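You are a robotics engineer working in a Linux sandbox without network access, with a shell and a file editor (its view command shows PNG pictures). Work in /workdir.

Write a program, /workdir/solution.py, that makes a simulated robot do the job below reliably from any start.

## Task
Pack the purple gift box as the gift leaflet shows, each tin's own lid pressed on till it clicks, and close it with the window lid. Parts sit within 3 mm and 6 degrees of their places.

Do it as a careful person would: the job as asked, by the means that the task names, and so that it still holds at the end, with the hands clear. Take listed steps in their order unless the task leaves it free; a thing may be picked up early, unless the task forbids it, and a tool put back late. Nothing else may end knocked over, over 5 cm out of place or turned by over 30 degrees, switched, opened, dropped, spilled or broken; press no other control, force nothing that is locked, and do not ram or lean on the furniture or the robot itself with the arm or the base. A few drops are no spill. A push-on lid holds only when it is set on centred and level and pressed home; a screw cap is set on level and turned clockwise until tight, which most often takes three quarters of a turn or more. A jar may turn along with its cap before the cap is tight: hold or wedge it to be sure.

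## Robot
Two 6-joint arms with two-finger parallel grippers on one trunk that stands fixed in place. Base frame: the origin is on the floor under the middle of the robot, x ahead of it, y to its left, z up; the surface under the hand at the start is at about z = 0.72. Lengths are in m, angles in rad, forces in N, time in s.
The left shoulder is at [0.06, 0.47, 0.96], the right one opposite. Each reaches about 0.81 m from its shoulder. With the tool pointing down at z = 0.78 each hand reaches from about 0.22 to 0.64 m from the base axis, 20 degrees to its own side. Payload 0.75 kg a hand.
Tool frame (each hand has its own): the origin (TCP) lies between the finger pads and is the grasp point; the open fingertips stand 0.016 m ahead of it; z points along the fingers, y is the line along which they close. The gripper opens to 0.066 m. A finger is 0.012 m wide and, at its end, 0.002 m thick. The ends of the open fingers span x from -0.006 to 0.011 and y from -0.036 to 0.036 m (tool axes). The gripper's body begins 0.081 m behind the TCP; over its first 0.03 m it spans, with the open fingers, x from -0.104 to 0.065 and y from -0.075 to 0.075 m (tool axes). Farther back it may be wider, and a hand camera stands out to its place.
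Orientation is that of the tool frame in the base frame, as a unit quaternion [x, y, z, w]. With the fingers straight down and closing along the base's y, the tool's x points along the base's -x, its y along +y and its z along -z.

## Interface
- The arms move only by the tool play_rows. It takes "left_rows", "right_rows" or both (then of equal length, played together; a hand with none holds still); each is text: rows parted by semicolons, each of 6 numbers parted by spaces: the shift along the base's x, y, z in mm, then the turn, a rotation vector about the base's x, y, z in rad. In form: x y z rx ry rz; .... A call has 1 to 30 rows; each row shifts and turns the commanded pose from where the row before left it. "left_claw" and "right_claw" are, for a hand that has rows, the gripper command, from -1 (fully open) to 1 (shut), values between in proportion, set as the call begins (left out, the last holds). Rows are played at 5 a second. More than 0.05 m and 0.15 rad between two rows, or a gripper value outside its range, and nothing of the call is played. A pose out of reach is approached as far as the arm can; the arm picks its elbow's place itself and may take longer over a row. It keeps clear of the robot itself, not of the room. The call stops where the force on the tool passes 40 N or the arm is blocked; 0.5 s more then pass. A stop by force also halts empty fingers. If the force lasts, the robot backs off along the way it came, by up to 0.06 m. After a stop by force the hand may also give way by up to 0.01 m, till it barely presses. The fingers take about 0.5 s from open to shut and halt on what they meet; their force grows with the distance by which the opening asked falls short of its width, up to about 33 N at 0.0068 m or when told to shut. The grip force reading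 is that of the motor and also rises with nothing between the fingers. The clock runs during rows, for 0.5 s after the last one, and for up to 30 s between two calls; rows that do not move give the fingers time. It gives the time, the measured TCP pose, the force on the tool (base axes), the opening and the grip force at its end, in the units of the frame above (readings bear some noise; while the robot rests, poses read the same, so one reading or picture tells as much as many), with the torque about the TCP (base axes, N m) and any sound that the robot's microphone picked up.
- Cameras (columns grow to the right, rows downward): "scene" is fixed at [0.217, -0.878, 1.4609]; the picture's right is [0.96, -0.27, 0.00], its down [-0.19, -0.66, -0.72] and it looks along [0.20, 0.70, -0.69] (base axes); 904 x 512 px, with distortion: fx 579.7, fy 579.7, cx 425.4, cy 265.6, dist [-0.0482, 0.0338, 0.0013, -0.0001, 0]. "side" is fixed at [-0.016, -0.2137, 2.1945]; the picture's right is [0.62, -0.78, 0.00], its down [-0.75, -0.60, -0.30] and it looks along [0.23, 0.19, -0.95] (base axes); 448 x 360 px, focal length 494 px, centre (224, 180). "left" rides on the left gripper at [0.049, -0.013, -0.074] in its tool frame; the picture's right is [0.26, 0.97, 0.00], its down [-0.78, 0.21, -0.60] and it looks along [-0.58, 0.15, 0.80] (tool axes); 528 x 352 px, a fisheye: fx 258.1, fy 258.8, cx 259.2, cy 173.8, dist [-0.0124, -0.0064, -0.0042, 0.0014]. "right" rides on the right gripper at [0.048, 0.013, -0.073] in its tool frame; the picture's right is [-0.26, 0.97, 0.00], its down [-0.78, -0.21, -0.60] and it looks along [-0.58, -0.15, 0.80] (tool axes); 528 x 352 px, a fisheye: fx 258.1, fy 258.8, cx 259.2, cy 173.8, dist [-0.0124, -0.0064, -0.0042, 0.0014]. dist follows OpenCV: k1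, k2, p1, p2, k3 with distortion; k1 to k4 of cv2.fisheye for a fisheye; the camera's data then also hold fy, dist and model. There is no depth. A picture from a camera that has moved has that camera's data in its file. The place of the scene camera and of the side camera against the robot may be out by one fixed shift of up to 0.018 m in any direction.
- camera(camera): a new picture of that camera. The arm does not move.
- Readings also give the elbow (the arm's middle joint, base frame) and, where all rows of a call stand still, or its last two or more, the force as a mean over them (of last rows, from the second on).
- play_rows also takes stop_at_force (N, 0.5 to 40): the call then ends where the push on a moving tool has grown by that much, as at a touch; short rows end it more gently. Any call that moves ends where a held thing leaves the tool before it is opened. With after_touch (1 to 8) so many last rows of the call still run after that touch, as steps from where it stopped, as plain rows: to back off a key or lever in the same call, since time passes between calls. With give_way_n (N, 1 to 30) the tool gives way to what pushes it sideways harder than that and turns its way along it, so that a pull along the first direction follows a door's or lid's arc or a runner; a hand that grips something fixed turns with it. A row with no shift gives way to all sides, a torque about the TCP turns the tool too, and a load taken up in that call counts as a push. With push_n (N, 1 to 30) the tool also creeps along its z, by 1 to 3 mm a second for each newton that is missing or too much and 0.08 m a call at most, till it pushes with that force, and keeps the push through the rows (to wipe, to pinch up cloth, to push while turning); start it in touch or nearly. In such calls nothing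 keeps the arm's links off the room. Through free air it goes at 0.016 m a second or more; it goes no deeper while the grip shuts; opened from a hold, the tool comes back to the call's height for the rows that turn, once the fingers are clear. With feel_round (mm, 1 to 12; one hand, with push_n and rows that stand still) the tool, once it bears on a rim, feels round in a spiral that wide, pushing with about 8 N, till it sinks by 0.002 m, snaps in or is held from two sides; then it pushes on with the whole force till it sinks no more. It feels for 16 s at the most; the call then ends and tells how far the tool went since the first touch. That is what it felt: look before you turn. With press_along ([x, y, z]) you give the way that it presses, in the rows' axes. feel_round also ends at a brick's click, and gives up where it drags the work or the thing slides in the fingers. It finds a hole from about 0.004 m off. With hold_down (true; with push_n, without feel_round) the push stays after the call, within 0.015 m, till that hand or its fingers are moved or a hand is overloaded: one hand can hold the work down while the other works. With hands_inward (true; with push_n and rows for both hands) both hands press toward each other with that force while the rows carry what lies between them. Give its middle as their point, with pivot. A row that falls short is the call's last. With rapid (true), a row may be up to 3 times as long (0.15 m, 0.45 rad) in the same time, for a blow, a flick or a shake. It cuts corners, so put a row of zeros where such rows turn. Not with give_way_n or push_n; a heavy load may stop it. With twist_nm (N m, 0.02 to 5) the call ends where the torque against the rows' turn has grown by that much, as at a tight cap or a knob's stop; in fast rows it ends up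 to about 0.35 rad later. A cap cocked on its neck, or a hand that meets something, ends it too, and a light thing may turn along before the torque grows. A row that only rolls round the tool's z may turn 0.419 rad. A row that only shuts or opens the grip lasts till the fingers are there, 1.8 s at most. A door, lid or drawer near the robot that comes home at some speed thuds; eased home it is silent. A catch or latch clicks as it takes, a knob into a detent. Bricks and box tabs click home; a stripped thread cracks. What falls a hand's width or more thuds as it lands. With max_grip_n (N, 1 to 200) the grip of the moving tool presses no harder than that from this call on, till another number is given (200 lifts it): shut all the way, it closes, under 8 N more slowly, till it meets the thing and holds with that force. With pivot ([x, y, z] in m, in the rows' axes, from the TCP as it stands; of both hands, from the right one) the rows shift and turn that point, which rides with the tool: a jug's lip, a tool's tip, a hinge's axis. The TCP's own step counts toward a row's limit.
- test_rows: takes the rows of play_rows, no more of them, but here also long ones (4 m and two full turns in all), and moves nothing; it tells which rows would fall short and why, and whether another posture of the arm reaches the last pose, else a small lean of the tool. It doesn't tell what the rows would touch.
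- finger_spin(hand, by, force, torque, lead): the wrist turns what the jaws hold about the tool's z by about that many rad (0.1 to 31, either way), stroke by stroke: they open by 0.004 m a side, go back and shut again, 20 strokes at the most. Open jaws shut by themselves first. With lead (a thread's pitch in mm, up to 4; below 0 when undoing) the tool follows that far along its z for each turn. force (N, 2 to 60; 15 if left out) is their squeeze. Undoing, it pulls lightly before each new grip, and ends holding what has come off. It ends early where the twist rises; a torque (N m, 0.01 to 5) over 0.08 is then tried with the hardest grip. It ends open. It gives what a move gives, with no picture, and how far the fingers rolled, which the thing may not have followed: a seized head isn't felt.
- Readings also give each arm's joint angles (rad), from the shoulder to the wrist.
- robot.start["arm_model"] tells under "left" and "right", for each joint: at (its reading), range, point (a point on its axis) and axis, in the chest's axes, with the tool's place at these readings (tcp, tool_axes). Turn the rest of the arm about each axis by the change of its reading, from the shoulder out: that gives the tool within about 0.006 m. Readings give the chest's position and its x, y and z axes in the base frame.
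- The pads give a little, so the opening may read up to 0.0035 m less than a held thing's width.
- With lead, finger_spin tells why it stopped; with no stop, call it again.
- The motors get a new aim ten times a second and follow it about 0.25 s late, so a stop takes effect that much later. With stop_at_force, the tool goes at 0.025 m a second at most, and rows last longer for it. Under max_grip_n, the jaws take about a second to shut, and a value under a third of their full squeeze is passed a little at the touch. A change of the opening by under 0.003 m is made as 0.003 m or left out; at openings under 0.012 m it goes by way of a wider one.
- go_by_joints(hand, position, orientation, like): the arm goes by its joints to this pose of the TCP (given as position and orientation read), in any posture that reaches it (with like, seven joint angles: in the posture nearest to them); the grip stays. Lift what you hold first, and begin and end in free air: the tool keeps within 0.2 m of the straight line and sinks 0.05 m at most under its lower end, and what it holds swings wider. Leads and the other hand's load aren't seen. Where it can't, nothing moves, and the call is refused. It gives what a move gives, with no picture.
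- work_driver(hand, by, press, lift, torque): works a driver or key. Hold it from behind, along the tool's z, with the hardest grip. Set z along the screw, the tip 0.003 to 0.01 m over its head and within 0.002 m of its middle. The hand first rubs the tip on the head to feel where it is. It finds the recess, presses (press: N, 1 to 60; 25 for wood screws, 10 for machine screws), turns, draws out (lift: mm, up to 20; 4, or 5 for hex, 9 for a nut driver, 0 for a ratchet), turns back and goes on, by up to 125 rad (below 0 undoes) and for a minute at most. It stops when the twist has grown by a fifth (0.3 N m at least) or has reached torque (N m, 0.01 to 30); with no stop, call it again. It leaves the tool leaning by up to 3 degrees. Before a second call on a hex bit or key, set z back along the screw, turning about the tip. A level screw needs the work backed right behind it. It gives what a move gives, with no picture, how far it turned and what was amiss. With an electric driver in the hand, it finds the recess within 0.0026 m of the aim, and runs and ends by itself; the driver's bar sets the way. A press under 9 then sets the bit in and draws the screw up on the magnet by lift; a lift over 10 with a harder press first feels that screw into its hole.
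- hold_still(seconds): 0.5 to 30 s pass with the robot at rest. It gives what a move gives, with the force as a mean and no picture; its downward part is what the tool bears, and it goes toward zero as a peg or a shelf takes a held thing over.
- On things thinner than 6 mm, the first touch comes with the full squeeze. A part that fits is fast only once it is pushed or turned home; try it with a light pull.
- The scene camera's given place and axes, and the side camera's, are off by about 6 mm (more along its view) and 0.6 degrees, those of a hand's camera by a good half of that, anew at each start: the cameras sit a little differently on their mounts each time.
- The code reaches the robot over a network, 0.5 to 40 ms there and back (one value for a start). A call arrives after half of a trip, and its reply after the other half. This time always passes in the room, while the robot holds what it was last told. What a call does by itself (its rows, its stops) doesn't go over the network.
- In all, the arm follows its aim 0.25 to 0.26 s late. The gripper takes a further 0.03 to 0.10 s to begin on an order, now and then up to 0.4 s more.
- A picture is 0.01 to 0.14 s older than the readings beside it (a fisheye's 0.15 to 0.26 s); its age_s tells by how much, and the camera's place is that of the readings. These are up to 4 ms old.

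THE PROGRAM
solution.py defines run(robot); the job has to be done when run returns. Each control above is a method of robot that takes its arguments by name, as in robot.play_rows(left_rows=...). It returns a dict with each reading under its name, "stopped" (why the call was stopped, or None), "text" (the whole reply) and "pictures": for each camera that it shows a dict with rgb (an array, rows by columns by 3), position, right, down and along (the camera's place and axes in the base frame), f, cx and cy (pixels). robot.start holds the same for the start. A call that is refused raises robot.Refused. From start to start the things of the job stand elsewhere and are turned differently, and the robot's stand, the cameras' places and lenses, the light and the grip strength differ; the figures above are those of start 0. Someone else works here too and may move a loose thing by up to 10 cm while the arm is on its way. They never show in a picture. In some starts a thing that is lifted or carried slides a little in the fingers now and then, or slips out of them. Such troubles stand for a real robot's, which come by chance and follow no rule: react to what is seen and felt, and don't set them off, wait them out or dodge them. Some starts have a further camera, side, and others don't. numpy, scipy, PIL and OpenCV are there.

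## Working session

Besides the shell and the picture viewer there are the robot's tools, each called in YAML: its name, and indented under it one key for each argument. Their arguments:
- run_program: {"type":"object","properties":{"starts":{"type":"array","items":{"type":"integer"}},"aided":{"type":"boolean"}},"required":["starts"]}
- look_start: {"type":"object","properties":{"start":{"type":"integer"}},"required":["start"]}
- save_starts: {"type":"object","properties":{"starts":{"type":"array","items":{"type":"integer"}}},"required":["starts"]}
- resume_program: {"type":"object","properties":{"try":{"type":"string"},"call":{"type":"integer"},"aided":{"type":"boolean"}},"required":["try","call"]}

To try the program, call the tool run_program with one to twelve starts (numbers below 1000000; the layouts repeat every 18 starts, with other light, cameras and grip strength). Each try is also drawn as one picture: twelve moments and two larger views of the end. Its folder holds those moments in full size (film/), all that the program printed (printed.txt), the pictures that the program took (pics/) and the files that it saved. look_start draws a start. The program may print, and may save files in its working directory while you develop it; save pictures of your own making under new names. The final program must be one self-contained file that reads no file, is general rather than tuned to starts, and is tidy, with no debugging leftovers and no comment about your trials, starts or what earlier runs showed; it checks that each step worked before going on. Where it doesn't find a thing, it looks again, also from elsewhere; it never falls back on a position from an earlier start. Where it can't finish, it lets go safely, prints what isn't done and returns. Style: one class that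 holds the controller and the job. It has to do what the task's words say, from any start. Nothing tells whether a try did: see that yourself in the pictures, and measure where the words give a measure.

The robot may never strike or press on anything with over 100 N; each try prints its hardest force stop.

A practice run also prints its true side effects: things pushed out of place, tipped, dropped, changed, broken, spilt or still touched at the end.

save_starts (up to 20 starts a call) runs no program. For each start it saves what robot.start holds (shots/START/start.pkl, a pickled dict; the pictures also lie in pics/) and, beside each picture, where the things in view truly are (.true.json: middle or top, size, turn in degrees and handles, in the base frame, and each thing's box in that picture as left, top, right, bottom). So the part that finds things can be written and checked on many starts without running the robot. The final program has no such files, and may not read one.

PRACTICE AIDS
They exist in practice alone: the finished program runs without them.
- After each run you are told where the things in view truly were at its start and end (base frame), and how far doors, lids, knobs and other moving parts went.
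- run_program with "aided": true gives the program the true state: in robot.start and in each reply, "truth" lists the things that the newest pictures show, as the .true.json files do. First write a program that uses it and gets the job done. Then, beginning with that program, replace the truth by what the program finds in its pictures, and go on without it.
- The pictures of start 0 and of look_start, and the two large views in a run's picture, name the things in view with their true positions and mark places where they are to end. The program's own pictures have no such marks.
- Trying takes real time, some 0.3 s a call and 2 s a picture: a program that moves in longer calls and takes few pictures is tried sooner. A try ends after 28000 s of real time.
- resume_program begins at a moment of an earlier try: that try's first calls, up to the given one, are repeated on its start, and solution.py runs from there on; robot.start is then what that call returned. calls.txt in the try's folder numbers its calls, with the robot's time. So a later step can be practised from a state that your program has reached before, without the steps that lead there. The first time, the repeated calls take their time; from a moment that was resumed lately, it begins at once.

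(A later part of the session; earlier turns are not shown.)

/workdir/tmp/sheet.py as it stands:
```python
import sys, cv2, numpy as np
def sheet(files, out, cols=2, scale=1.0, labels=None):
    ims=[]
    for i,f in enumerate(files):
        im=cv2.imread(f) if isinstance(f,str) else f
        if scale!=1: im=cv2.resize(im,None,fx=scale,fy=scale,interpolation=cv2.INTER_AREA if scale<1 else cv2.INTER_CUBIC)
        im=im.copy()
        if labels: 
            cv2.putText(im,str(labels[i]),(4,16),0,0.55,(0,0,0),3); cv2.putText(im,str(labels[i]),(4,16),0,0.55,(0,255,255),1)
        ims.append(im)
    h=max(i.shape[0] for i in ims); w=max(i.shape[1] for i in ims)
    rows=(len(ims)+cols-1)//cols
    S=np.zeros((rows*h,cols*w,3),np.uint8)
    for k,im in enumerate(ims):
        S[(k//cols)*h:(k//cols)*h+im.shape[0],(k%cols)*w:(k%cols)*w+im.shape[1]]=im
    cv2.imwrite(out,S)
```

```bash
cd /workdir && cat src/b_arm.py
```

```text
    # ---------------------------------------------------------------- kinematics

    def read_links(self, hand):
        model = self.robot.start["arm_model"][hand]
        used = [0, 1, 3, 4, 5, 6]
        chest = np.array(self.robot.start["chest position"]).round(3)
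        points = np.array(model["point"])[used] + chest
        tcp = np.array(model["tcp"]) + chest
        axes, at = np.array(model["axis"])[used], np.array(model["at"])[used]
        upper, fore, last = points[2] - points[1], points[4] - points[2], tcp - points[4]
        side = np.cross(UP, points[4] - points[1])
        signs = np.sign((axes * [UP, side, side, fore, side, last]).sum(1))
        lengths = np.linalg.norm([upper, fore, last], axis=1)
        out = np.cross(side, UP) / np.linalg.norm(side)
        self.links[hand] = dict(
            shoulder=points[1], lengths=lengths, signs=signs,
            crook=np.arctan2(upper @ out, upper[2]) - at[1] * signs[1],
            limits=np.sort(np.array(model["range"])[used] * signs[:, None], axis=1))

    def forward(self, hand, q, at=None):
        """The tool's pose at the joint angles q, and the Jacobian of the TCP or of another point."""
        link = self.links[hand]
        waist = turn([0, 0, q[0]])
        fore = waist @ turn([0, q[1] + q[2], 0])
        rolled = fore @ turn([0, 0, q[3]])
        tool = rolled @ turn([0, q[4], 0]) @ turn([0, 0, q[5]])
        upper = q[1] + link["crook"]
        elbow = link["shoulder"] + link["lengths"][0] * (waist @ [np.sin(upper), 0, np.cos(upper)])
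        wrist = elbow + link["lengths"][1] * fore[:, 2]
        tcp = wrist + link["lengths"][2] * tool[:, 2]
        axes = np.array([UP, waist[:, 1], waist[:, 1], fore[:, 2], rolled[:, 1], tool[:, 2]])
        origins = np.array([link["shoulder"], link["shoulder"], elbow, wrist, wrist, wrist])
        return frame(tool, tcp), np.r_[np.cross(axes, (tcp if at is None else at) - origins).T, axes.T]

    def solve(self, hand, pose):
        """Joint angles for a tool pose (elbow up), and how far the wrist is from the shoulder."""
        link = self.links[hand]
        a, b, c = link["lengths"]
        wrist = pose[:3, 3] - c * pose[:3, 2] - link["shoulder"]
        span = np.linalg.norm(wrist)
        bend = np.arccos(np.clip((span ** 2 - a * a - b * b) / (2 * a * b), -1, 1))
        waist = np.arctan2(wrist[1], wrist[0])
        upper = np.arctan2(np.hypot(*wrist[:2]), wrist[2]) - np.arctan2(b * np.sin(bend), a + b * np.cos(bend))
        m = (turn([0, 0, waist]) @ turn([0, upper + bend, 0])).T @ pose[:3, :3]
        q = [waist, upper - link["crook"], bend + link["crook"], np.arctan2(m[1, 2], m[0, 2]),
             np.arccos(np.clip(m[2, 2], -1, 1)), np.arctan2(m[2, 1], -m[2, 0])]
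        return np.array(q), span

    def joints_for(self, hand, pose):
        """The joint readings at which the tool truly has this pose."""
        return self.solve(hand, pose)[0] - self.errors[hand][:6]

    def slack(self, hand, pose):
        """Positive where the pose is well within reach: the least margin, in metres of stretch."""
        q, span = self.solve(hand, pose)
        q = q - self.errors[hand][:6]
        limits = self.links[hand]["limits"]
        spare = np.min(np.minimum(q - limits[:, 0], limits[:, 1] - q) - JOINT_MARGINS)
        spare = min(spare, (1.3 - abs(q[3])) / 4, q[4] - np.interp(q[1], (1.0, 1.15), (0.3, 0.14)))
        return min(self.links[hand]["lengths"][:2].sum() - 0.008 - span, span - 0.2, spare * 0.2)

    def read_tool(self, hand):
        axes = Rotation.from_quat(self.reading[hand + "_orientation"]).as_matrix()
        return frame(axes, self.reading[hand + "_position"])

    def joints(self, hand):
        """The joint angles that agree best with all that the arm reads."""
        q = np.array(self.reading[hand + "_joint angles"])[[0, 1, 3, 4, 5, 6]] * self.links[hand]["signs"]
        pose, jacobian = self.forward(hand, q)
        weights = np.array([0.00015] * 3 + [0.0012] * 3) ** -2
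        information = jacobian.T @ (jacobian * weights[:, None]) + np.eye(6) / 0.0006 ** 2
        return q + np.linalg.solve(information, jacobian.T @ (weights * difference(self.read_tool(hand), pose)))

    def tool(self, hand):
        """The true pose of the tool."""
        return self.forward(hand, self.joints(hand) + self.errors[hand][:6])[0]

    # ---------------------------------------------------------------- motion

    def band(self, hand, q):
        """Middle and half width of the lead that the command needs over the joints to move them."""
        load = -self.forward(hand, q)[1][2, 1] / 0.55
        half = FRICTION.copy()
        half[1] *= 0.25 + 0.75 * load
        return np.array([0, -0.024 * load, -0.006, 0, 0, 0]), half

    def adopt_command(self, hand):
        """Takes the arm's present pose as its commanded one, as after a stop."""
        self.command[hand] = self.read_tool(hand)
        self.aim[hand] = self.joints(hand)
        self.bias[hand] = np.zeros(6)
        self.heading[hand] = np.zeros(6)

    def rebase(self, hand, pose=None):
        """Goes to a pose by the joints, after which the commanded pose is known exactly."""
        pose = self.read_tool(hand) if pose is None else pose
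        quaternion = Rotation.from_matrix(pose[:3, :3]).as_quat()
        self.reading = self.robot.go_by_joints(hand=hand, position=pose[:3, 3].tolist(), orientation=quaternion.tolist())
        self.adopt_command(hand)
        self.command[hand], self.aim[hand] = pose, self.solve(hand, pose)[0]

    def play(self, hand, aims, **options):
        """Plays one row for each set of commanded joint angles."""
        for first in range(0, len(aims), 30):
            rows = []
            for aim in aims[first:first + 30]:
                pose = self.forward(hand, aim)[0]
                step = difference(pose, self.command[hand]) * [1000, 1000, 1000, 1, 1, 1]
                rows.append(" ".join("%.5f" % value for value in step))
                self.command[hand], self.aim[hand] = pose, aim
            self.reading = self.robot.play_rows(**{hand + "_rows": ";".join(rows)}, **options)
            self.clicks += "snap" in str(self.reading.get("heard"))
            if self.reading["stopped"] or "out of reach" in self.reading["text"]:
                self.adopt_command(hand)
                raise RuntimeError("the %s arm stopped: %s" % (hand, self.reading["stopped"] or "out of reach"))

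    def spaced(self, hand, aims, stride):
        """The way through these joint aims, cut into rows of at most the given length."""
        rows, last = [], self.aim[hand]
        for aim in aims:
            jacobian = self.forward(hand, (last + aim) / 2)[1]
            step = jacobian @ (aim - last)
            count = max(np.linalg.norm(step[:3]) / stride, np.linalg.norm(step[3:]) / 0.125,
                        np.abs(aim - last).max() / 0.14, 1)
            count = int(np.ceil(count))
            rows += [last + (aim - last) * (i + 1) / count for i in range(count)]
            last = aim
        return rows

    def follow(self, hand, path, stride=0.035, rest=0, learn=True, **options):
        """Moves through a list of joint readings, leading each joint by its friction."""
        last = self.joints(hand)
        heading, aims = self.heading[hand].copy(), []
        for q in path:
            moving = np.abs(q - last) > 0.0004
            heading[moving] = np.sign(q - last)[moving]
            middle, half = self.band(hand, q)
            aim = np.clip(q + middle + heading * half + self.bias[hand], *self.links[hand]["limits"].T)
            aim[2] = max(aim[2], self.links[hand]["crook"] + 0.17)
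            aims.append(aim)
            last = q
        rows = self.spaced(hand, aims, stride)
        self.play(hand, rows + rows[-1:] * rest, **options)
        q = self.joints(hand)
        middle, half = self.band(hand, q)
        self.heading[hand] = heading
        if learn:
            self.bias[hand] = self.aim[hand] - q - middle - heading * half

    def line(self, hand, goal, start=None):
        """Joint readings along the straight way to a pose."""
        start = self.tool(hand) if start is None else start
        step = difference(goal, start)
        count = int(np.ceil(max(np.linalg.norm(step[:3]) / 0.03, np.linalg.norm(step[3:]) / 0.12, 1)))
        return [self.joints_for(hand, nudged(start, step * (i + 1) / count)) for i in range(count)]

    def move(self, hand, goal, stride=0.015, learn=True):
        self.follow(hand, self.line(hand, goal), stride, 1, learn)

    def travel(self, hand, goal):
        """Rises over what is in the way, swings across with the load kept level, and comes down."""
        here = self.tool(hand)
        height = self.skyline(hand, here, goal) + self.hang(here) + 0.02
        first, second = self.raised(hand, here, height), self.raised(hand, goal, height)
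        a, b = self.joints_for(hand, first), self.joints_for(hand, second)
        count = int(np.ceil(max(np.abs(b - a).max() / 0.12, np.linalg.norm(first[:3, 3] - second[:3, 3]) / 0.03, 1)))
        path = self.line(hand, first) if first[2, 3] > here[2, 3] + 0.002 else []
        leans = [turn([0, 0, -jaw_yaw(pose)]) @ pose[:3, :3] for pose in (first, second)]
        for share in np.arange(1, count + 1) / count:
            pose = self.forward(hand, a + (b - a) * share + self.errors[hand][:6])[0]
            if self.load:
                pose[:3, :3] = turn([0, 0, jaw_yaw(pose)]) @ turn(share * turn_of(leans[1] @ leans[0].T)) @ leans[0]
            pose[2, 3] = max(pose[2, 3], min(first[2, 3], second[2, 3]))
            path.append(self.joints_for(hand, self.drawn_in(hand, pose)))
        if second[2, 3] > goal[2, 3] + 0.002:
            path += self.line(hand, goal, second)
        self.follow(hand, path, rest=1)

    def hang(self, tool):
        """How far the fingers and what they hold reach below the TCP."""
        if not self.load:
            return TIP
        return tool[2, 3] - (tool @ self.load["held"])[2, 3] + (0.005 if self.load["part"] else COVER[2])

    def skyline(self, hand, start, goal):
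        """The height of the tallest thing near the way between two poses."""
        if self.ground is None:
            return CRUISE - TIP
        a, b = self.solve(hand, start)[0], self.solve(hand, goal)[0]
        way = np.array([self.forward(hand, q)[0][:2, 3] for q in np.linspace(a, b, 12)])
        things = self.obstacles([self.load and self.load["part"]], scenery=False)
        gaps = np.linalg.norm(things[:, None, :2] - way, axis=2).min(1) - things[:, 2]
        return things[gaps < (0.16 if self.holds_cover() else 0.07), 3].max(initial=TABLE + 0.015)

    def holds_cover(self):
        return bool(self.load) and self.load["part"] is None

    def home(self, hand):
        return frame(attitude(0, 0), self.links[hand]["shoulder"] + [0.27, 0, 0.02])

    def use(self, hand):
        """Parks the other arm so that this one has the table to itself."""
        if self.working not in (None, hand):
            self.rise(self.working, CRUISE + 0.04)
            self.travel(self.working, self.home(self.working))
        self.working = hand

    def rise(self, hand, height):
        if self.tool(hand)[2, 3] < height - 0.005:
            self.move(hand, self.raised(hand, self.tool(hand), height), 0.025)

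    def distance(self, hand, points):
        """How far places are from the arm's shoulder, seen from above."""
        return np.linalg.norm(np.asarray(points)[..., :2] - self.links[hand]["shoulder"][:2], axis=-1)

    def nearest_hand(self, point):
        """The hand to look at a place with: the working one, unless it is too far off."""
        return min(HANDS, key=lambda hand: max(0.56, self.distance(hand, point)) - 0.01 * (hand == self.working))

    def bearing(self, hand, point):
        x, y = point[:2] - self.links[hand]["shoulder"][:2]
        return np.arctan2(y, x)

    def raised(self, hand, pose, height):
        """The pose lifted to a height, and drawn in as far as the arm's reach calls for."""
        if pose[2, 3] >= height:
            return pose
        return self.drawn_in(hand, frame(pose[:3, :3], [*pose[:2, 3], height]))

    def drawn_in(self, hand, pose):
        link = self.links[hand]
        wrist = pose[:3, 3] - link["lengths"][2] * pose[:3, 2] - link["shoulder"]
        limit = np.sqrt((link["lengths"][:2].sum() - 0.0075) ** 2 - wrist[2] ** 2)
        excess = max(0, 1 - limit / np.hypot(*wrist[:2]))
        return frame(pose[:3, :3], pose[:3, 3] - excess * wrist * [1, 1, 0])

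    def sink(self, hand, depth, goal=None, seek=False):
        """Lowers the tool step by step till it bears on something; short of a goal, it first seeks a way past.
        With seek, it does so once near the goal even if nothing is felt."""
        start, free = self.tool(hand), self.reading[hand + "_force"][2]
        lead = self.aim[hand] - self.joints_for(hand, start)

        def bears(height):
            lag = self.tool(hand)[2, 3] - height
            self.note("   sink %.1f: %.1f" % ((start[2, 3] - height) * 1000, (start[2, 3] - height - lag) * 1000),
                      "%.1f" % (self.reading[hand + "_force"][2] - free), goal is not None and difference(self.tool(hand), goal)[:3] * 1000)
            return lag > 0.0045 or (lag > 0.0015 and self.reading[hand + "_force"][2] > free + 2.5)

        for height in start[2, 3] - np.arange(0.0025, depth + 0.002, 0.0025):
            self.play(hand, [self.joints_for(hand, lifted(start, height - start[2, 3])) + lead] * 2)
            touches, short = bears(height), -1.0 if goal is None else self.tool(hand)[2, 3] - goal[2, 3]
            if (touches and short > 0) or (seek and short < 0.003):
                lead += self.wriggle(hand, goal)
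                touches, seek = bears(height), False
            if touches:
                return

    def wriggle(self, hand, goal):
        """Rubs the load round the goal with the wrist, so that it slips off a rim; gives the change of aim."""
        wrist = np.zeros((6, 2))
        wrist[3:5] = np.linalg.inv(self.forward(hand, self.aim[hand])[1][:2, 3:5])
        centre = (goal - self.tool(hand))[:2, 3]
        radii = np.r_[np.linspace(0.002, 0.004, 10), 0.004, 0.004, 0.003, 0.002, 0, 0]
        self.play(hand, list(self.aim[hand] + (centre + np.tile(ring(8), (2, 1))[:, :2] * radii[:, None]) @ wrist.T))
        self.note("   wriggled")
        return wrist @ centre

    def grip(self, hand, width, force=200, rows=3):
        """Opens or shuts the fingers; gives the opening that they come to."""
        claw = {hand + "_claw": float(np.clip(1 - 2 * width / OPEN, -1, 1))}
        self.play(hand, [self.aim[hand]] * rows, max_grip_n=force, **claw)
        return self.reading[hand + "_opening"]
```

```bash
cd /workdir && cat src/c_box.py
```

```text
    # ---------------------------------------------------------------- cameras and calibration

    def look(self, camera):
        """A new picture, with the camera's true pose as far as it is known."""
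        view = dict(self.robot.camera(camera=camera)["pictures"][camera], camera=camera)
        axes = np.column_stack([view["right"], view["down"], view["along"]])
        view["pose"] = frame(Rotation.from_matrix(axes).as_matrix(), view["position"])
        if camera in HANDS:
            view["joints"] = self.joints(camera)
            view["opening"] = self.reading[camera + "_opening"]
            view["mount"] = inverse(self.forward(camera, view["joints"])[0]) @ view["pose"]
            view["tool"], view["pose"] = self.camera_pose(view)
        self.prepare(view)
        return view

    def camera_pose(self, view):
        errors = self.errors[view["camera"]]
        tool = self.forward(view["camera"], view["joints"] + errors[:6])[0]
        return tool, tool @ view["mount"] @ frame(turn(errors[9:]), errors[6:9])

    def prepare(self, view):
        """Takes the camera's colour cast out, by the table's green, and marks what the fingers leave free."""
        rgb = cv2.GaussianBlur(view["rgb"].astype(np.float32), (0, 0), 0.6)
        if view["camera"] not in self.balance:
            seen = sample(rgb, pixels(view, plane(flat(0.5, 0, TABLE), 0.15, 0.55, 0.005))).reshape(-1, 3)
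            seen = seen[seen.min(1) > 35]
            order = np.argsort(seen[:, 1] / seen[:, 0])
            green = np.median(seen[order[len(order) * 72 // 100:len(order) * 95 // 100]], axis=0)
            self.balance[view["camera"]] = (TABLE_COLOUR * green[1] / green).astype(np.float32)
        view["smooth"] = rgb = rgb * self.balance[view["camera"]]
        view["layers"] = np.dstack([rgb[..., 1], rgb[..., 1] - rgb[..., 2]])
        r, g, b = cv2.split(cv2.GaussianBlur(rgb, (0, 0), 0.7) + 4)
        cream = (g > 100) & (r > 0.93 * g) & (r < 1.22 * g) & (b > 0.66 * g)
        purple = (r > 1.2 * g) & (b > 1.15 * g) & (b > 0.7 * r)
        view["masks"] = np.float32(np.dstack([cream, purple, materials(rgb)[..., :2].sum(2)]))
        view["edges"] = np.dstack([edge_directions(cv2.GaussianBlur(rgb, (0, 0), 0.6), 14), np.ones_like(g)])
        view["free"] = np.ones(g.shape, np.uint8)
        if view["camera"] in HANDS:
            rows, columns = np.indices(g.shape)
            view["free"][(np.hypot(rows - view["cy"], columns - view["cx"]) > 255) | (rows > 320)] = 0
            for side in (1, -1):
                corners = (FINGER + [0, view["opening"] / 2, 0]) * [1, side, 1]
                blank(view["free"], pixels(view, apply(view["tool"], polygon(corners))))

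    @staticmethod
    def hidden(view, points, bodies):
        """Which points the round parts (shape, pose) hide from the camera."""
        rays = view["pose"][:3, 3] - points
        covered = np.zeros(len(points), bool)
        for shape, pose in bodies:
            middle = apply(pose, shape.height / 2 * UP)
            low, high = (np.maximum(middle[2] + side * shape.height / 2 - points[:, 2], 0) / rays[:, 2] for side in (-1, 1))
            nearest = ((middle - points) * rays)[:, :2].sum(1) / ((rays[:, :2] ** 2).sum(1) + 1e-9)
            gaps = (points + np.clip(nearest, low, high)[:, None] * rays - middle)[:, :2]
            covered |= np.linalg.norm(gaps, axis=1) < shape.radius + 0.0015
        return covered

    def search_box(self, view, centre, span, yaws):
        """Matches the pattern of the insert, its empty pockets, the wall and the ground; gives the best score and pose."""
        spots = plane(np.eye(4), 0.153, 0.153, 0.003)
        grid = plane(flat(*centre[:2], INSERT), span + 0.153, span + 0.153, 0.003)
        seen = sample(view["masks"] * view["free"][..., None], pixels(view, grid))
        empty = [not any(part["pocket"] == i for part in self.packed()) for i in range(len(POCKETS))]
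        best = (-1.0, None)
        for yaw in yaws:
            local = spots @ turn([0, 0, yaw])
            pockets = np.linalg.norm(local[..., None, :2] - POCKETS[:, :2], axis=-1) < POCKETS[:, 2]
            out = beyond(np.eye(4), CARD, local)
            regions = ((out < 0) & ~pockets.any(-1), np.abs(out - 0.0045) < 0.0045, np.abs(out - 0.0165) < 0.0045)
            card, wall, around = (region / region.sum() for region in regions)
            holes = pockets[..., empty].any(-1) / 3000
            pattern = np.dstack([card / 2 - holes - wall / 2, holes + wall - card - around, around / 2 - card])
            scores = cv2.matchTemplate(seen, np.float32(pattern), cv2.TM_CCORR)
            row, column = np.unravel_index(scores.argmax(), scores.shape)
            if scores[row, column] > best[0]:
                best = (scores[row, column], flat(*grid[row + len(spots) // 2, column + len(spots) // 2], yaw))
        return best

    @staticmethod
    def edge_profiles(view, image, points, tangents, outward, reach):
        """Slopes of an image across the given model edges, every half pixel out to the reach."""
        uv = pixels(view, points)
        along = pixels(view, points + 1e-4 * tangents) - uv
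        normals = np.c_[along[:, 1], -along[:, 0]] / np.linalg.norm(along, axis=1)[:, None]
        normals *= np.sign((normals * (pixels(view, points + 1e-4 * outward) - uv)).sum(1))[:, None]
        offsets = np.arange(-reach - 1, reach + 1.01, 0.5)
        values = sample(image, uv[:, None] + offsets[:, None] * normals[:, None])
        inside = sample(view["free"], uv[:, None] + offsets[::2, None] * normals[:, None]).all(1)
        return uv, normals, offsets[2:-2], values[:, 4:] - values[:, :-4], inside

    @staticmethod
    def peaks(offsets, slopes):
        k = slopes[:, 1:-1].argmax(1) + 1
        rows = np.arange(len(k))
        a, b, c = slopes[rows, k - 1], slopes[rows, k], slopes[rows, k + 1]
        return offsets[k] + 0.25 * np.clip((a - c) / np.minimum(a - 2 * b + c, -1e-6), -1, 1), b

    @staticmethod
    def align(view, pose, points, targets, normals, scale, prior, belief):
        """Moves a pose till its points show on the edges found; gives it, the misses and their weight."""
        for _ in range(4):
            world = apply(pose, points)
            uv = pixels(view, world)
            misses = ((uv - targets) * normals).sum(1)
            pull = np.stack([((pixels(view, world + 1e-5 * e) - uv) * normals).sum(1) for e in np.eye(3)], 1) / 1e-5
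            jacobian = np.c_[pull, np.cross(world - pose[:3, 3], pull)]
            weights = 1 / (1 + (misses / scale) ** 2) ** 2
            information = jacobian.T @ (jacobian * weights[:, None])
            step = np.linalg.solve(information + belief,
                                   belief @ difference(prior, pose) - jacobian.T @ (weights * misses))
            pose = nudged(pose, step)
        return pose, misses, information

    def fit_edges(self, view, model, guess, belief, reaches, bodies=()):
        """Draws a pose onto its model's edges; gives it, its information and how many edge points fit, of how many."""
        pose = guess
        for reach in reaches:
            points, rising, layers = model(apply(inverse(pose), view["pose"][:3, 3]))
            world, rising = apply(pose, points), rising @ pose[:3, :3].T
            uv, normals, offsets, slopes, seen = self.edge_profiles(
                view, view["layers"], world, np.cross(pose[:3, 2], rising), rising, reach)
            shifts, strength = self.peaks(offsets, slopes[np.arange(len(layers)), :, layers])
            seen &= ~self.hidden(view, world + 0.002 * rising, bodies)
            good = seen & (strength > np.array([18, 9])[layers])
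            if good.sum() < 20:
                return guess, np.zeros((6, 6)), 0, seen.sum()
            targets = uv + shifts[:, None] * normals
            pose, misses, information = self.align(
                view, pose, points[good], targets[good], normals[good], reach / 2, guess, belief)
        return pose, information, (np.abs(misses) < 0.8).sum(), seen.sum()

    @staticmethod
    def box_edges(eye):
        """The box's edges as seen from the eye: points, the way the layer rises across them, and which layer."""
        around = np.tile(ring(32), (len(POCKETS), 1))
        rims = np.repeat(POCKETS, 32, axis=0)
        rims = rims * [1, 1, 0] + around * rims[:, 2:]
        card, outward = rectangle(*CARD)
        wall, flange = rectangle(*WALL)[0], rectangle(*FLANGE)[0]
        slope = ((wall - eye) * outward).sum(1) / eye[2]
        outline = np.where(slope[:, None] > 0.46, wall, flange)
        inside = slope > 0.05
        rims_seen = (np.abs(rims + (eye - rims) * WALL[2] / eye[2])[:, :2] < np.array(CARD[:2]) - 0.002).all(1)
        points = np.r_[rims[rims_seen], card[inside], outline[inside]]
        layers = np.arange(len(points)) >= len(points) - inside.sum()
        return points, np.r_[around[rims_seen], -outward[inside], outward[inside]], layers.astype(int)

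    @staticmethod
    def cover_edges(eye):
        """The same for the window lid: its outline and the ribbon."""
        outline, outward = rectangle(*COVER[:2], count=30)
        beyond = ((eye - outline) * outward).sum(1)
        outline[beyond > 0, 2] = -COVER[2]
        along = np.r_[np.linspace(-0.107, -0.05, 12), np.linspace(0.05, 0.107, 12)]
        behind_bow = np.abs(along + (eye[0] - along) * 0.022 / eye[2]) < 0.046
        along = along[~behind_bow]
        ribbon = np.array([[x, side * RIBBON, 0] for side in (1, -1) for x in along]).reshape(-1, 3)
        points = np.r_[outline, ribbon]
        return points, np.r_[outward, -ribbon * [0, 1 / RIBBON, 0]], np.ones(len(points), int)

    def add_sighting(self, view, pose, information):
        """Refines the arms' joint offsets, the cameras' mounts and the box's place with one more sighting."""
        arm = np.r_[np.c_[np.eye(3), -skew(pose[:3, 3] - view["tool"][:3, 3])], np.c_[np.zeros((3, 3)), np.eye(3)]]
        noise = np.linalg.inv(information + np.eye(6)) * 0.6 ** 2
        noise += arm @ np.diag(np.r_[[0.0003] * 3, [0.0015] * 3] ** 2) @ arm.T
        sighting = dict(camera=view["camera"], joints=view["joints"], mount=view["mount"], place=len(self.places) - 1,
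                        seen=inverse(view["pose"]) @ pose, whiten=np.linalg.inv(np.linalg.cholesky(noise)))
        same_place = bool(self.places) and np.linalg.norm(pose[:2, 3] - self.places[-1][:2]) < 0.05
        if same_place:
            miss, jacobian = self.sighting_miss(sighting)
            surprise = miss @ np.linalg.solve(np.eye(6) + jacobian @ self.covariance @ jacobian.T, miss)
            self.note("surprise %.0f" % surprise)
            same_place = surprise < 80
        if not same_place:
            sighting["place"] += 1
            self.places.append(np.array([*pose[:2, 3], yaw_of(pose)]))
        self.sightings.append(sighting)
        self.adjust()

    def sighting_miss(self, sighting):
        """How a sighting disagrees with the present estimates, and how that changes with them."""
        hand = sighting["camera"]
        camera = self.camera_pose(sighting)[1]
        pose = camera @ sighting["seen"]
        x, y, yaw = self.places[sighting["place"]]
        jacobian = np.zeros((6, 24 + 3 * len(self.places)))
        first = 12 * HANDS.index(hand)
        jacobian[:, first:first + 6] = self.forward(hand, sighting["joints"] + self.errors[hand][:6], pose[:3, 3])[1]
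        jacobian[:3, first + 6:first + 9] = jacobian[3:, first + 9:first + 12] = camera[:3, :3]
        jacobian[:3, first + 9:first + 12] = -skew(pose[:3, 3] - camera[:3, 3]) @ camera[:3, :3]
        jacobian[[0, 1, 5], 24 + 3 * sighting["place"] + np.arange(3)] = -1
        return sighting["whiten"] @ difference(pose, flat(x, y, INSERT, yaw)), sighting["whiten"] @ jacobian

    def adjust(self):
        spread = np.array([0.02, 0.007, 0.007, 0.05, 0.01, 0.04, 0.003, 0.003, 0.006, 0.006, 0.006, 0.006])
        stiffness = np.r_[np.tile(spread ** -2, 2), np.ones(3 * len(self.places))]
        for _ in range(3):
            information = np.diag(stiffness)
            gradient = stiffness * np.r_[self.errors["left"], self.errors["right"], np.zeros(len(stiffness) - 24)]
            for sighting in self.sightings:
                miss, jacobian = self.sighting_miss(sighting)
                weight = 1 / max(1.0, np.linalg.norm(miss) / 4)
                information += weight * jacobian.T @ jacobian
                gradient += weight * jacobian.T @ miss
            self.covariance = np.linalg.inv(information)
            step = -self.covariance @ gradient
            for index, hand in enumerate(HANDS):
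                self.errors[hand] = self.errors[hand] + step[12 * index:12 * index + 12]
            self.places = list(np.array(self.places) + step[24:].reshape(-1, 3))
        x, y, yaw = self.places[-1]
        self.move_box(flat(x, y, INSERT, yaw))

    def move_box(self, pose):
        self.box = flat(*pose[:2, 3], INSERT, yaw_of(pose))
        for part in self.packed():
            part["pose"] = self.box @ part["seat"]

    def packed(self):
        return [part for part in self.parts if part["seat"] is not None]

    def bodies(self):
        return [(part["shape"], part["pose"]) for part in self.parts if part["pose"] is not None]

    def in_hand(self, view):
        part = self.load and self.load["part"]
        return [(part["shape"], view["tool"] @ self.load["held"])] if part else []

    def viewpoint(self, hand, target, distance, swing=0.0, leans=(-0.25, -0.1, 0.05, 0.2, 0.35)):
        """A pose from which the hand's camera sees the target clear of the fingers, at the first lean in reach."""
        for lean in leans:
            axes = attitude(self.bearing(hand, target) + swing, lean)
            tcp = target - distance * axes @ [-0.25, 0, 0.97] - axes @ [0.049, 0, -0.074]
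            tcp[2] = max(tcp[2], CRUISE)
            if self.slack(hand, frame(axes, tcp)) > 0.01:
                break
        return self.drawn_in(hand, frame(axes, tcp))

    def sight_box(self, hand):
        """Looks for the box from where the hand is, near its last place and then further off; True if it is seen."""
        view = self.look(hand)
        for span, spread in ((0.045, 0.2), (0.15, 1.2)):
            score, guess = self.search_box(view, self.box[:3, 3], span, yaw_of(self.box) + np.arange(-spread, spread, 0.05))
            carried = [(part["shape"], guess @ part["seat"]) for part in self.packed()] + self.in_hand(view)
            pose, information, fitting, seen = self.fit_edges(
                view, self.box_edges, guess, firmness([0.02] * 3 + [0.05] * 3), (9, 7, 5, 3, 2, 2), carried)
            self.note("sight", hand, span, "%.2f" % score, fitting, seen, difference(pose, self.box) * 1000)
            if fitting > max(110, 0.55 * seen):
                if self.ground is None:
                    self.add_sighting(view, pose, information)
                else:
                    self.move_box(pose)
                return True
        return False

    def find_box(self, hand):
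        """Looks for the box all over the table: from the fixed camera, then from the hand."""
        for spot in (None, (0.45, 0.0), (0.35, 0.0), (0.58, 0.0), (0.45, 0.2), (0.45, -0.2)):
            if spot is not None:
                self.travel(hand, self.viewpoint(hand, np.array([*spot, TABLE]), 0.33))
            view = self.look("scene" if spot is None else hand)
            yaws = np.arange(-1.2, 1.2, 0.08) + yaw_of(self.box) if self.packed() else np.arange(0, 2 * np.pi, 0.08)
            score, pose = self.search_box(view, [0.48, 0.0], 0.3, yaws)
            self.note("find", "%.2f" % score, pose[:2, 3] * 1000, np.degrees(yaw_of(pose)))
            if score > 0.4:
                self.move_box(pose)
                self.travel(hand, self.viewpoint(hand, self.box[:3, 3], 0.27, leans=(0.1, 0.25)))
                if self.sight_box(hand):
                    return
        raise RuntimeError("the gift box is not to be seen")

    def revisit_box(self, hand):
        """Measures the box's place anew from above."""
        self.use(hand)
        self.travel(hand, self.viewpoint(hand, self.box[:3, 3], 0.25, leans=(-0.1, 0.1, 0.25)))
        if not self.sight_box(hand):
            self.find_box(hand)

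    def refit_box(self, view):
        """Measures the box in a close picture; gives its pose as this camera has it, or None if it has moved."""
        belief = firmness([0.005, 0.005, 0.001, 0.004, 0.004, 0.02])
        pose, _, fitting, seen = self.fit_edges(view, self.box_edges, self.box, belief, (7, 5, 3, 2, 2),
                                                self.bodies() + self.in_hand(view))
        self.note("  box", fitting, seen, difference(pose, self.box) * 1000)
        if fitting < max(20, (0.28 if self.holds_cover() else 0.42) * seen):
            return None
        self.move_box(pose)
        return pose

    def outlooks(self, hand, view):
        """Poses well within reach from which the hand's camera, as in this picture, has the box in plain sight."""
        points, poses = apply(self.box, np.r_[rectangle(*CARD, count=5)[0], POCKETS * [1, 1, 0]]), []
        inward = turn([0, 0, self.bearing(hand, self.box[:3, 3])]) @ [-1, 0, 0]
        for distance, shift, swing, lean in product((0.2, 0.25, 0.3), (0, 0.06, 0.12), np.linspace(-2.6, 2.6, 13),
                                                    (-0.5, -0.25, 0.0, 0.25, 0.5)):
            pose = self.viewpoint(hand, self.box[:3, 3] + shift * inward, distance, swing, [lean])
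            camera = pose @ inverse(view["tool"]) @ view["pose"]
            ray = camera[:3, 3] - self.box[:3, 3]
            shown = sample(view["free"], pixels(dict(view, pose=camera), points)).mean()
            if self.slack(hand, pose) > 0.012 and shown > 0.8 and ray[2] > 0.68 * np.linalg.norm(ray):
                poses.append(pose)
        return poses

    def calibrate(self, hand):
        """Looks at the box from postures that differ most, to learn where the hand and its camera truly are."""
        poses = self.outlooks(hand, self.look(hand))
        postures = np.array([self.joints_for(hand, pose) for pose in poses]).reshape(-1, 6) * [2, 2, 1.5, 1.5, 1.5, 0.6]
        gaps, chosen = np.full(len(poses), np.inf), []
        for _ in range(min(9, len(poses))):
            chosen.append(gaps.argmax())
            gaps = np.minimum(gaps, np.linalg.norm(postures - postures[chosen[-1]], axis=1))
        for index in sorted(chosen, key=lambda index: postures[index, 5]):
            self.travel(hand, poses[index])
            self.sight_box(hand)
```

```bash
cd /workdir && cat src/h_cover.py; ls runs | tail -30; df -h /workdir | tail -1; nproc; free -g
```

```text
    # ---------------------------------------------------------------- the window lid

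    def fit_cover(self, view, guesses, spread, reaches):
        """The window lid's pose in a picture, or None if it isn't near any of the guesses."""
        fits = [self.fit_edges(view, self.cover_edges, guess, firmness(spread, guess[:3, :3]), reaches) for guess in guesses]
        pose, _, fitting, seen = max(fits, key=lambda fit: fit[2])
        self.note("  cover", fitting, seen, difference(pose, guesses[0]) * 1000)
        self.mark(None, pose)
        return pose if fitting >= max(18, 0.45 * seen) else None

    def sight_cover(self):
        """Measures the window lid from above, after looking about for it if it has moved."""
        for _ in range(3):
            hand = self.nearest_hand(self.cover[:3, 3])
            self.use(hand)
            self.grip(hand, OPEN, rows=1)
            self.travel(hand, self.viewpoint(hand, self.cover[:3, 3], 0.22, leans=(-0.1, 0.05, 0.2, 0.35)))
            level = flat(*self.cover[:2, 3], TABLE + MAT + COVER[2], yaw_of(self.cover))
            guesses = [self.cover, level, lifted(level, 0.02), lifted(level, 0.04)]
            guesses += [nudged(level, np.r_[0.02 * UP, 0.18 * axis]) for axis in ring(8)]
            pose = self.fit_cover(self.look(hand), guesses, [0.02, 0.02, 0.01, 0.06, 0.06, 0.1], (14, 10, 7, 5, 3, 2, 2))
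            if pose is not None:
                self.cover = pose
                return
            self.search_cover(self.look_about(self.cover[:3, 3]))
        raise RuntimeError("the window lid is not to be seen")

    def box_is_covered(self):
        return self.cover is not None and np.linalg.norm((self.cover - self.box)[:2, 3]) < 0.16

    def plan_cover(self, hand, cover):
        """Cost, lean and sides of the best hold on the knot that takes the window lid from a pose onto the box."""
        closed, options = self.box @ flat(0, 0, FLANGE[2] + COVER[2]), []
        for lean in KNOT_LEANS:
            (taking, here), (leaving, there) = self.knot_cost(hand, cover, lean), self.knot_cost(hand, closed, lean)
            options.append((taking + leaving + lean, lean, here, there))
        return min(options)

    def pull_cover(self, hand):
        """Hooks the shut fingers behind the bow and draws the window lid within reach."""
        away = self.cover[:3, 1] * [1, 1, 0]
        away *= np.sign(away @ (self.cover[:3, 3] - self.links[hand]["shoulder"]))
        options = []
        for length in np.arange(0.03, 0.14, 0.01):
            goal = nudged(self.cover, np.r_[-length * away, 0, 0, 0])
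            outline = apply(goal, rectangle(*COVER[:2])[0])
            if beyond(self.box, FLANGE, outline).min() > 0.01 and self.ground_at(outline)[:, 1].min() > 0:
                options.append((self.plan_cover(hand, goal)[0] + 2 * length, length))
        cost, length = min(options, default=(9, 0))
        for lean in np.arange(0.2, 0.95, 0.05):
            axes = attitude(np.arctan2(away[1], away[0]), lean)
            hook = frame(axes, self.cover[:3, 3] + (0.019 + 0.012 * lean) * away + 0.011 * UP - TIP * axes[:, 2])
            if min(self.slack(hand, hook), self.slack(hand, lifted(hook, 0.04))) > 0.003:
                break
        self.note("pull", cost, length, lean, self.slack(hand, hook))
        if cost > 3 or self.slack(hand, hook) < 0:
            raise RuntimeError("the window lid is out of reach")
        self.grip(hand, 0, rows=1)
        self.travel(hand, lifted(hook, 0.035))
        self.move(hand, lifted(hook, 0.02), 0.008)
        self.move(hand, hook, 0.005)
        self.move(hand, nudged(hook, np.r_[-(length + 0.005) * away, 0, 0, 0]), 0.008, learn=False)
        self.move(hand, nudged(self.tool(hand), np.r_[0.015 * away + 0.04 * UP, 0, 0, 0]))
        self.cover = nudged(self.cover, np.r_[-length * away, 0, 0, 0])
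        self.grip(hand, OPEN, rows=1)

    def check_cover(self, hand):
        """Measures how the window lid sits in the fingers; gives the picture, with the lid's walls and bow blanked."""
        view = self.look(hand)
        if view["opening"] < RIBBON:
            raise RuntimeError("the window lid has slipped out")
        known = view["tool"] @ self.load["held"]
        for swings in ([0], [-0.2, -0.1, 0.1, 0.2]):
            guesses = [known @ frame(turn([0, swing, 0]), [-0.011 * swing, 0, 0]) for swing in swings]
            pose = self.fit_cover(view, guesses, [0.003, 0.002, 0.002, 0.02, 0.04, 0.03], (8, 6, 4, 3, 2, 2))
            if pose is not None:
                self.load["held"] = inverse(view["tool"]) @ pose
                break
        pose, corners = view["tool"] @ self.load["held"], np.array([[-1, -1, 1], [1, -1, 1], [1, 1, 1], [-1, 1, 1]])
        walls = np.ones_like(view["free"])
        blank(walls, pixels(view, apply(pose, polygon(corners * (np.array(COVER) - 0.004) * [1, 1, -1], 20))), 1)
        view["free"] *= 1 - walls
        blank(view["free"], pixels(view, apply(pose, polygon(corners * [0.042, RIBBON, 0.02]))))
        blank(view["free"], pixels(view, apply(pose, polygon(corners * [COVER[0], RIBBON, 0]))))
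        return view

    def take_cover(self, hand, grasp):
        self.grip(hand, 0.04, rows=1)
        self.travel(hand, lifted(self.cover @ grasp, 0.04))
        pose = self.fit_cover(self.look(hand), [self.cover], [0.003, 0.003, 0.002, 0.01, 0.01, 0.02], (7, 5, 3, 2, 2))
        if pose is None:
            raise RuntimeError("the window lid isn't where it was")
        self.cover = pose
        self.move(hand, lifted(pose @ grasp, 0.02), 0.01)
        self.move(hand, pose @ grasp, 0.004, learn=False)
        width = self.grip(hand, 0, 30, 6)
        self.note("knot", width, difference(self.tool(hand), pose @ grasp) * 1000)
        if abs(width - 2 * RIBBON) > 0.006:
            raise RuntimeError("the fingers missed the bow")
        self.load = dict(part=None, held=inverse(self.tool(hand)) @ pose)
        self.check_cover(hand)
        self.move(hand, self.drawn_in(hand, lifted(self.tool(hand), 0.06)), 0.01)
        self.check_cover(hand)

    def release_cover(self, hand):
        self.cover, self.load = self.tool(hand) @ self.load["held"], None
        self.grip(hand, 0.04, rows=4)
        self.move(hand, self.drawn_in(hand, lifted(self.tool(hand), 0.05)))

    def lower_cover(self, hand, seat):
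        """Brings the held window lid over the box, clear of the leaflet, and lets it down over the walls."""
        tool = self.tool(hand)
        inward = min(0, self.box[0, 3] + 0.02 - (tool @ self.load["held"])[0, 3])
        if inward < -0.01 and self.slack(hand, nudged(tool, np.r_[inward, np.zeros(5)])) > 0:
            self.move(hand, nudged(tool, np.r_[inward, np.zeros(5)]), 0.02)
        self.travel(hand, self.drawn_in(hand, lifted(self.box @ seat @ inverse(self.load["held"]), 0.06)))
        box = self.refit_box(self.check_cover(hand))
        if box is None:
            raise RuntimeError("the box isn't where it was")
        self.move(hand, lifted(box @ seat @ inverse(self.load["held"]), 0.05), 0.006)
        for _ in range(4):
            self.move(hand, lifted(box @ seat @ inverse(self.load["held"]), 0.032), 0.005)
            again = self.refit_box(self.check_cover(hand))
            box = box if again is None else again
            goal = box @ seat @ inverse(self.load["held"])
            self.move(hand, lifted(goal, 0.025), 0.003)
            self.move(hand, lifted(goal, 0.019), 0.003, learn=False)
            self.note("  at 19", difference(self.tool(hand), lifted(goal, 0.019)) * 1000)
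            self.sink(hand, 0.026, lifted(goal, 0.005))
            self.check_cover(hand)
            error = difference(self.tool(hand) @ self.load["held"], box @ seat)
            self.note("  down", error * 1000)
            if error[2] < 0.005 and np.linalg.norm(error[3:5]) < 0.06:
                return
        raise RuntimeError("the window lid doesn't go down over the box")

    def put_cover_back(self, hand):
        goal = self.cover_rest @ inverse(self.load["held"])
        options = [goal, self.cover_rest @ flat(0, 0, 0, np.pi) @ inverse(self.load["held"])]
        goal = max(options, key=lambda goal: min(self.slack(hand, goal), 0.001))
        self.travel(hand, self.drawn_in(hand, lifted(goal, 0.04)))
        self.move(hand, lifted(goal, 0.008), 0.006)
        self.sink(hand, 0.02)
        self.release_cover(hand)

    def is_closed(self):
        """Whether the window lid, as last measured, sits level on the box's flange."""
        error = difference(self.cover, self.box @ flat(0, 0, FLANGE[2] + COVER[2]))
        turned = wrap(yaw_of(self.cover) - yaw_of(self.box), np.pi)
        self.note("closed?", error[:3] * 1000, tilt_of(self.cover), turned)
        return np.linalg.norm(error[:2]) < 0.015 and error[2] < 0.005 and tilt_of(self.cover) < 0.05 and abs(turned) < 0.12

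    def close(self):
        """Puts the window lid on the box."""
        for _ in range(5):
            self.sight_cover()
            if self.is_closed():
                return
            if not self.box_is_covered():
                self.cover_rest = flat(*self.cover[:3, 3], yaw_of(self.cover))
                self.station_box()
            (cost, lean, here, there), hand = min((self.plan_cover(hand, self.cover), hand) for hand in HANDS)
            self.note("cover plan", cost, lean, here, there, hand)
            if cost > 2.5:
                hand = min(HANDS, key=lambda hand: self.distance(hand, self.cover[:3, 3]))
                self.use(hand)
                self.pull_cover(hand)
                continue
            self.use(hand)
            self.take_cover(hand, self.knot_grasp(here, lean))
            self.lower_cover(hand, flat(0, 0, FLANGE[2] + COVER[2], there - here))
            self.release_cover(hand)
        raise RuntimeError("the window lid doesn't sit on the box")
021_start61
022_start31
022_start33
022_start35
022_start36
022_start39
022_start41
022_start42
022_start44
022_start46
022_start48
022_start50
022_start79
023_start108
023_start109
023_start110
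023_start111
023_start112
023_start113
023_start114
023_start122
024_start116
024_start117
024_start118
024_start119
024_start120
024_start121
024_start123
024_start124
024_start125
/dev/vda        252G  3.9G   78G   5% /
2
               total        used        free      shared  buff/cache   available
Mem:               3           0           3           0           0           3
Swap:              0           0           0
```

```bash
cd /workdir && ls runs/024_start125 | head; cat runs/024_start125/printed.txt | tail; wc -l runs/024_start*/calls.txt runs/023_start*/calls.txt; tail -n 2 runs/024_start125/calls.txt | cut -c1-200; for d in runs/024_start*; do echo $d $(ls $d/pics 2>/dev/null| wc -l) $(grep -c camera $d/calls.txt 2>/dev/null) $(tail -n1 $d/calls.txt 2>/dev/null| cut -c1-60); done; cat tmp/ed.py tmp/ev.py tmp/off.py
```

```text
calls.txt
film
film.png
pics
printed.txt
solution.py
Mishap: the blue tube isn't where it was
Mishap: dropped
Mishap: the blue tube is not to be seen
Mishap: the blue tube is not to be seen
   902 runs/024_start116/calls.txt
   889 runs/024_start117/calls.txt
   914 runs/024_start119/calls.txt
  1091 runs/024_start121/calls.txt
   972 runs/024_start124/calls.txt
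   537 runs/024_start125/calls.txt
   656 runs/023_start108/calls.txt
   684 runs/023_start109/calls.txt
   704 runs/023_start110/calls.txt
   679 runs/023_start111/calls.txt
   686 runs/023_start112/calls.txt
   772 runs/023_start113/calls.txt
   737 runs/023_start114/calls.txt
   680 runs/023_start122/calls.txt
 10903 total
536 739.5 s play_rows
537 742.9 s play_rows
runs/024_start116 580 286 902 1497.8 s play_rows
runs/024_start117 686 339 889 1310.2 s play_rows
runs/024_start118 546
runs/024_start119 638 315 914 1407.4 s play_rows
runs/024_start120 380
runs/024_start121 838 415 1091 1643.6 s play_rows
runs/024_start123 542
runs/024_start124 584 288 972 1706.0 s play_rows
runs/024_start125 380 186 537 742.9 s play_rows
def sub(p,a,b):
    p='/workdir/src/'+p; t=open(p).read(); assert t.count(a)==1,(p,a,t.count(a)); open(p,'w').write(t.replace(a,b))
def cut(p,a,b,new):
    p='/workdir/src/'+p; t=open(p).read(); i=t.index(a); j=t.index(b,i) if b else len(t); open(p,'w').write(t[:i]+new+t[j:])
# only the eventful lines of a run's summary
import subprocess,sys,re
for l in subprocess.run(['python3','/workdir/tmp/sumry.py']+sys.argv[1:],capture_output=True,text=True).stdout.split('\n'):
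    if l.startswith('==') or 'MISHAP' in l or 'h(' in l or l.count('|')>1 or re.search(r's0\.[0-3]',l) or re.search(r' 0\.(0[3-9]|[1-9]\d) 0\.\d\d ',l) or re.search(r' 0\.0\d 0\.[0-4]\d ',l) or 'Trace' in l or 'pull' in l: print(l[:190])
    elif l.startswith('inspect'):
        b=[x for x in l.split()[1:] if float(x[:4])>0.05 or float(x[5:])<0.45]
        if b: print('inspect',b)
    elif 'closed?' in l and abs(float(l.split('[')[1].split()[0]))<20 and abs(float(l.split('[')[1].split()[1]))<20: print(re.sub(r'(\.\d\d\d)\d+',r'\1',l))
"""offline helper: load a run's log into a Packer"""
import pickle, glob, sys, numpy as np, cv2
sys.path.insert(0,'/workdir/tmp')
from sheet import sheet
src=''.join(open(f).read() for f in sorted(glob.glob('/workdir/src/[a-m]_*.py')))
exec(compile(src,'packer','exec'),globals())
np.set_printoptions(precision=2,suppress=True,linewidth=200)
class R: Refused=RuntimeError
def raw(run):
    if 'start' not in run: run=run.replace('_','_start')
    L=pickle.load(open(f'/workdir/runs/{run}/log.pkl','rb'))
    if 'pics' not in L: L['pics']=sum((pickle.load(open(f,'rb')) for f in sorted(glob.glob(f'/workdir/runs/{run}/pics*.pkl'))),[])
    return L
def load(run):
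    L=raw(run)
    for p in L['pics']:
        if 'jpg' in p: p['rgb']=cv2.imdecode(p['jpg'],1)
    r=R(); r.start=L['start']; s=Packer(r); s.note=lambda *a:None
    s.errors={k:v.copy() for k,v in L['errors'].items()}
    s.balance=L.get('balance',{}); s.ground=L.get('ground'); s.scenery=L.get('scenery',s.scenery); s.mark=lambda *a:None
    return s,L
def view(s,L,i,repose=True):
    v=dict(L['pics'][i])
    if repose and v['camera'] in HANDS: v['tool'],v['pose']=s.camera_pose(v)
    s.prepare(v); return v
def bgr(v): return np.ascontiguousarray(v['rgb'][...,::-1])
def draw(im,v,pts,col=(0,255,0),k=1,closed=True,dots=False):
    uv=(pixels(v,pts)+0.5)*k-0.5
    if dots:
        for p in uv: cv2.circle(im,tuple((p*16).astype(int)),16,col,-1,cv2.LINE_AA,4)
    else: cv2.polylines(im,[(uv*16).astype(np.int32)],closed,col,1,cv2.LINE_AA,4)

def restore(s,L,i):
    p=L['pics'][i]; s.box,s.cover=p['box'],p['cover']
    for q,(a,b) in zip(s.parts,p['parts']): q['pose'],q['seat']=a,b
    s.load=p['load'] and dict(part=p['load'][0] and [q for q in s.parts if q['name']==p['load'][0] and q['seat'] is None][0],held=p['load'][1])
    return view(s,L,i,False)
```

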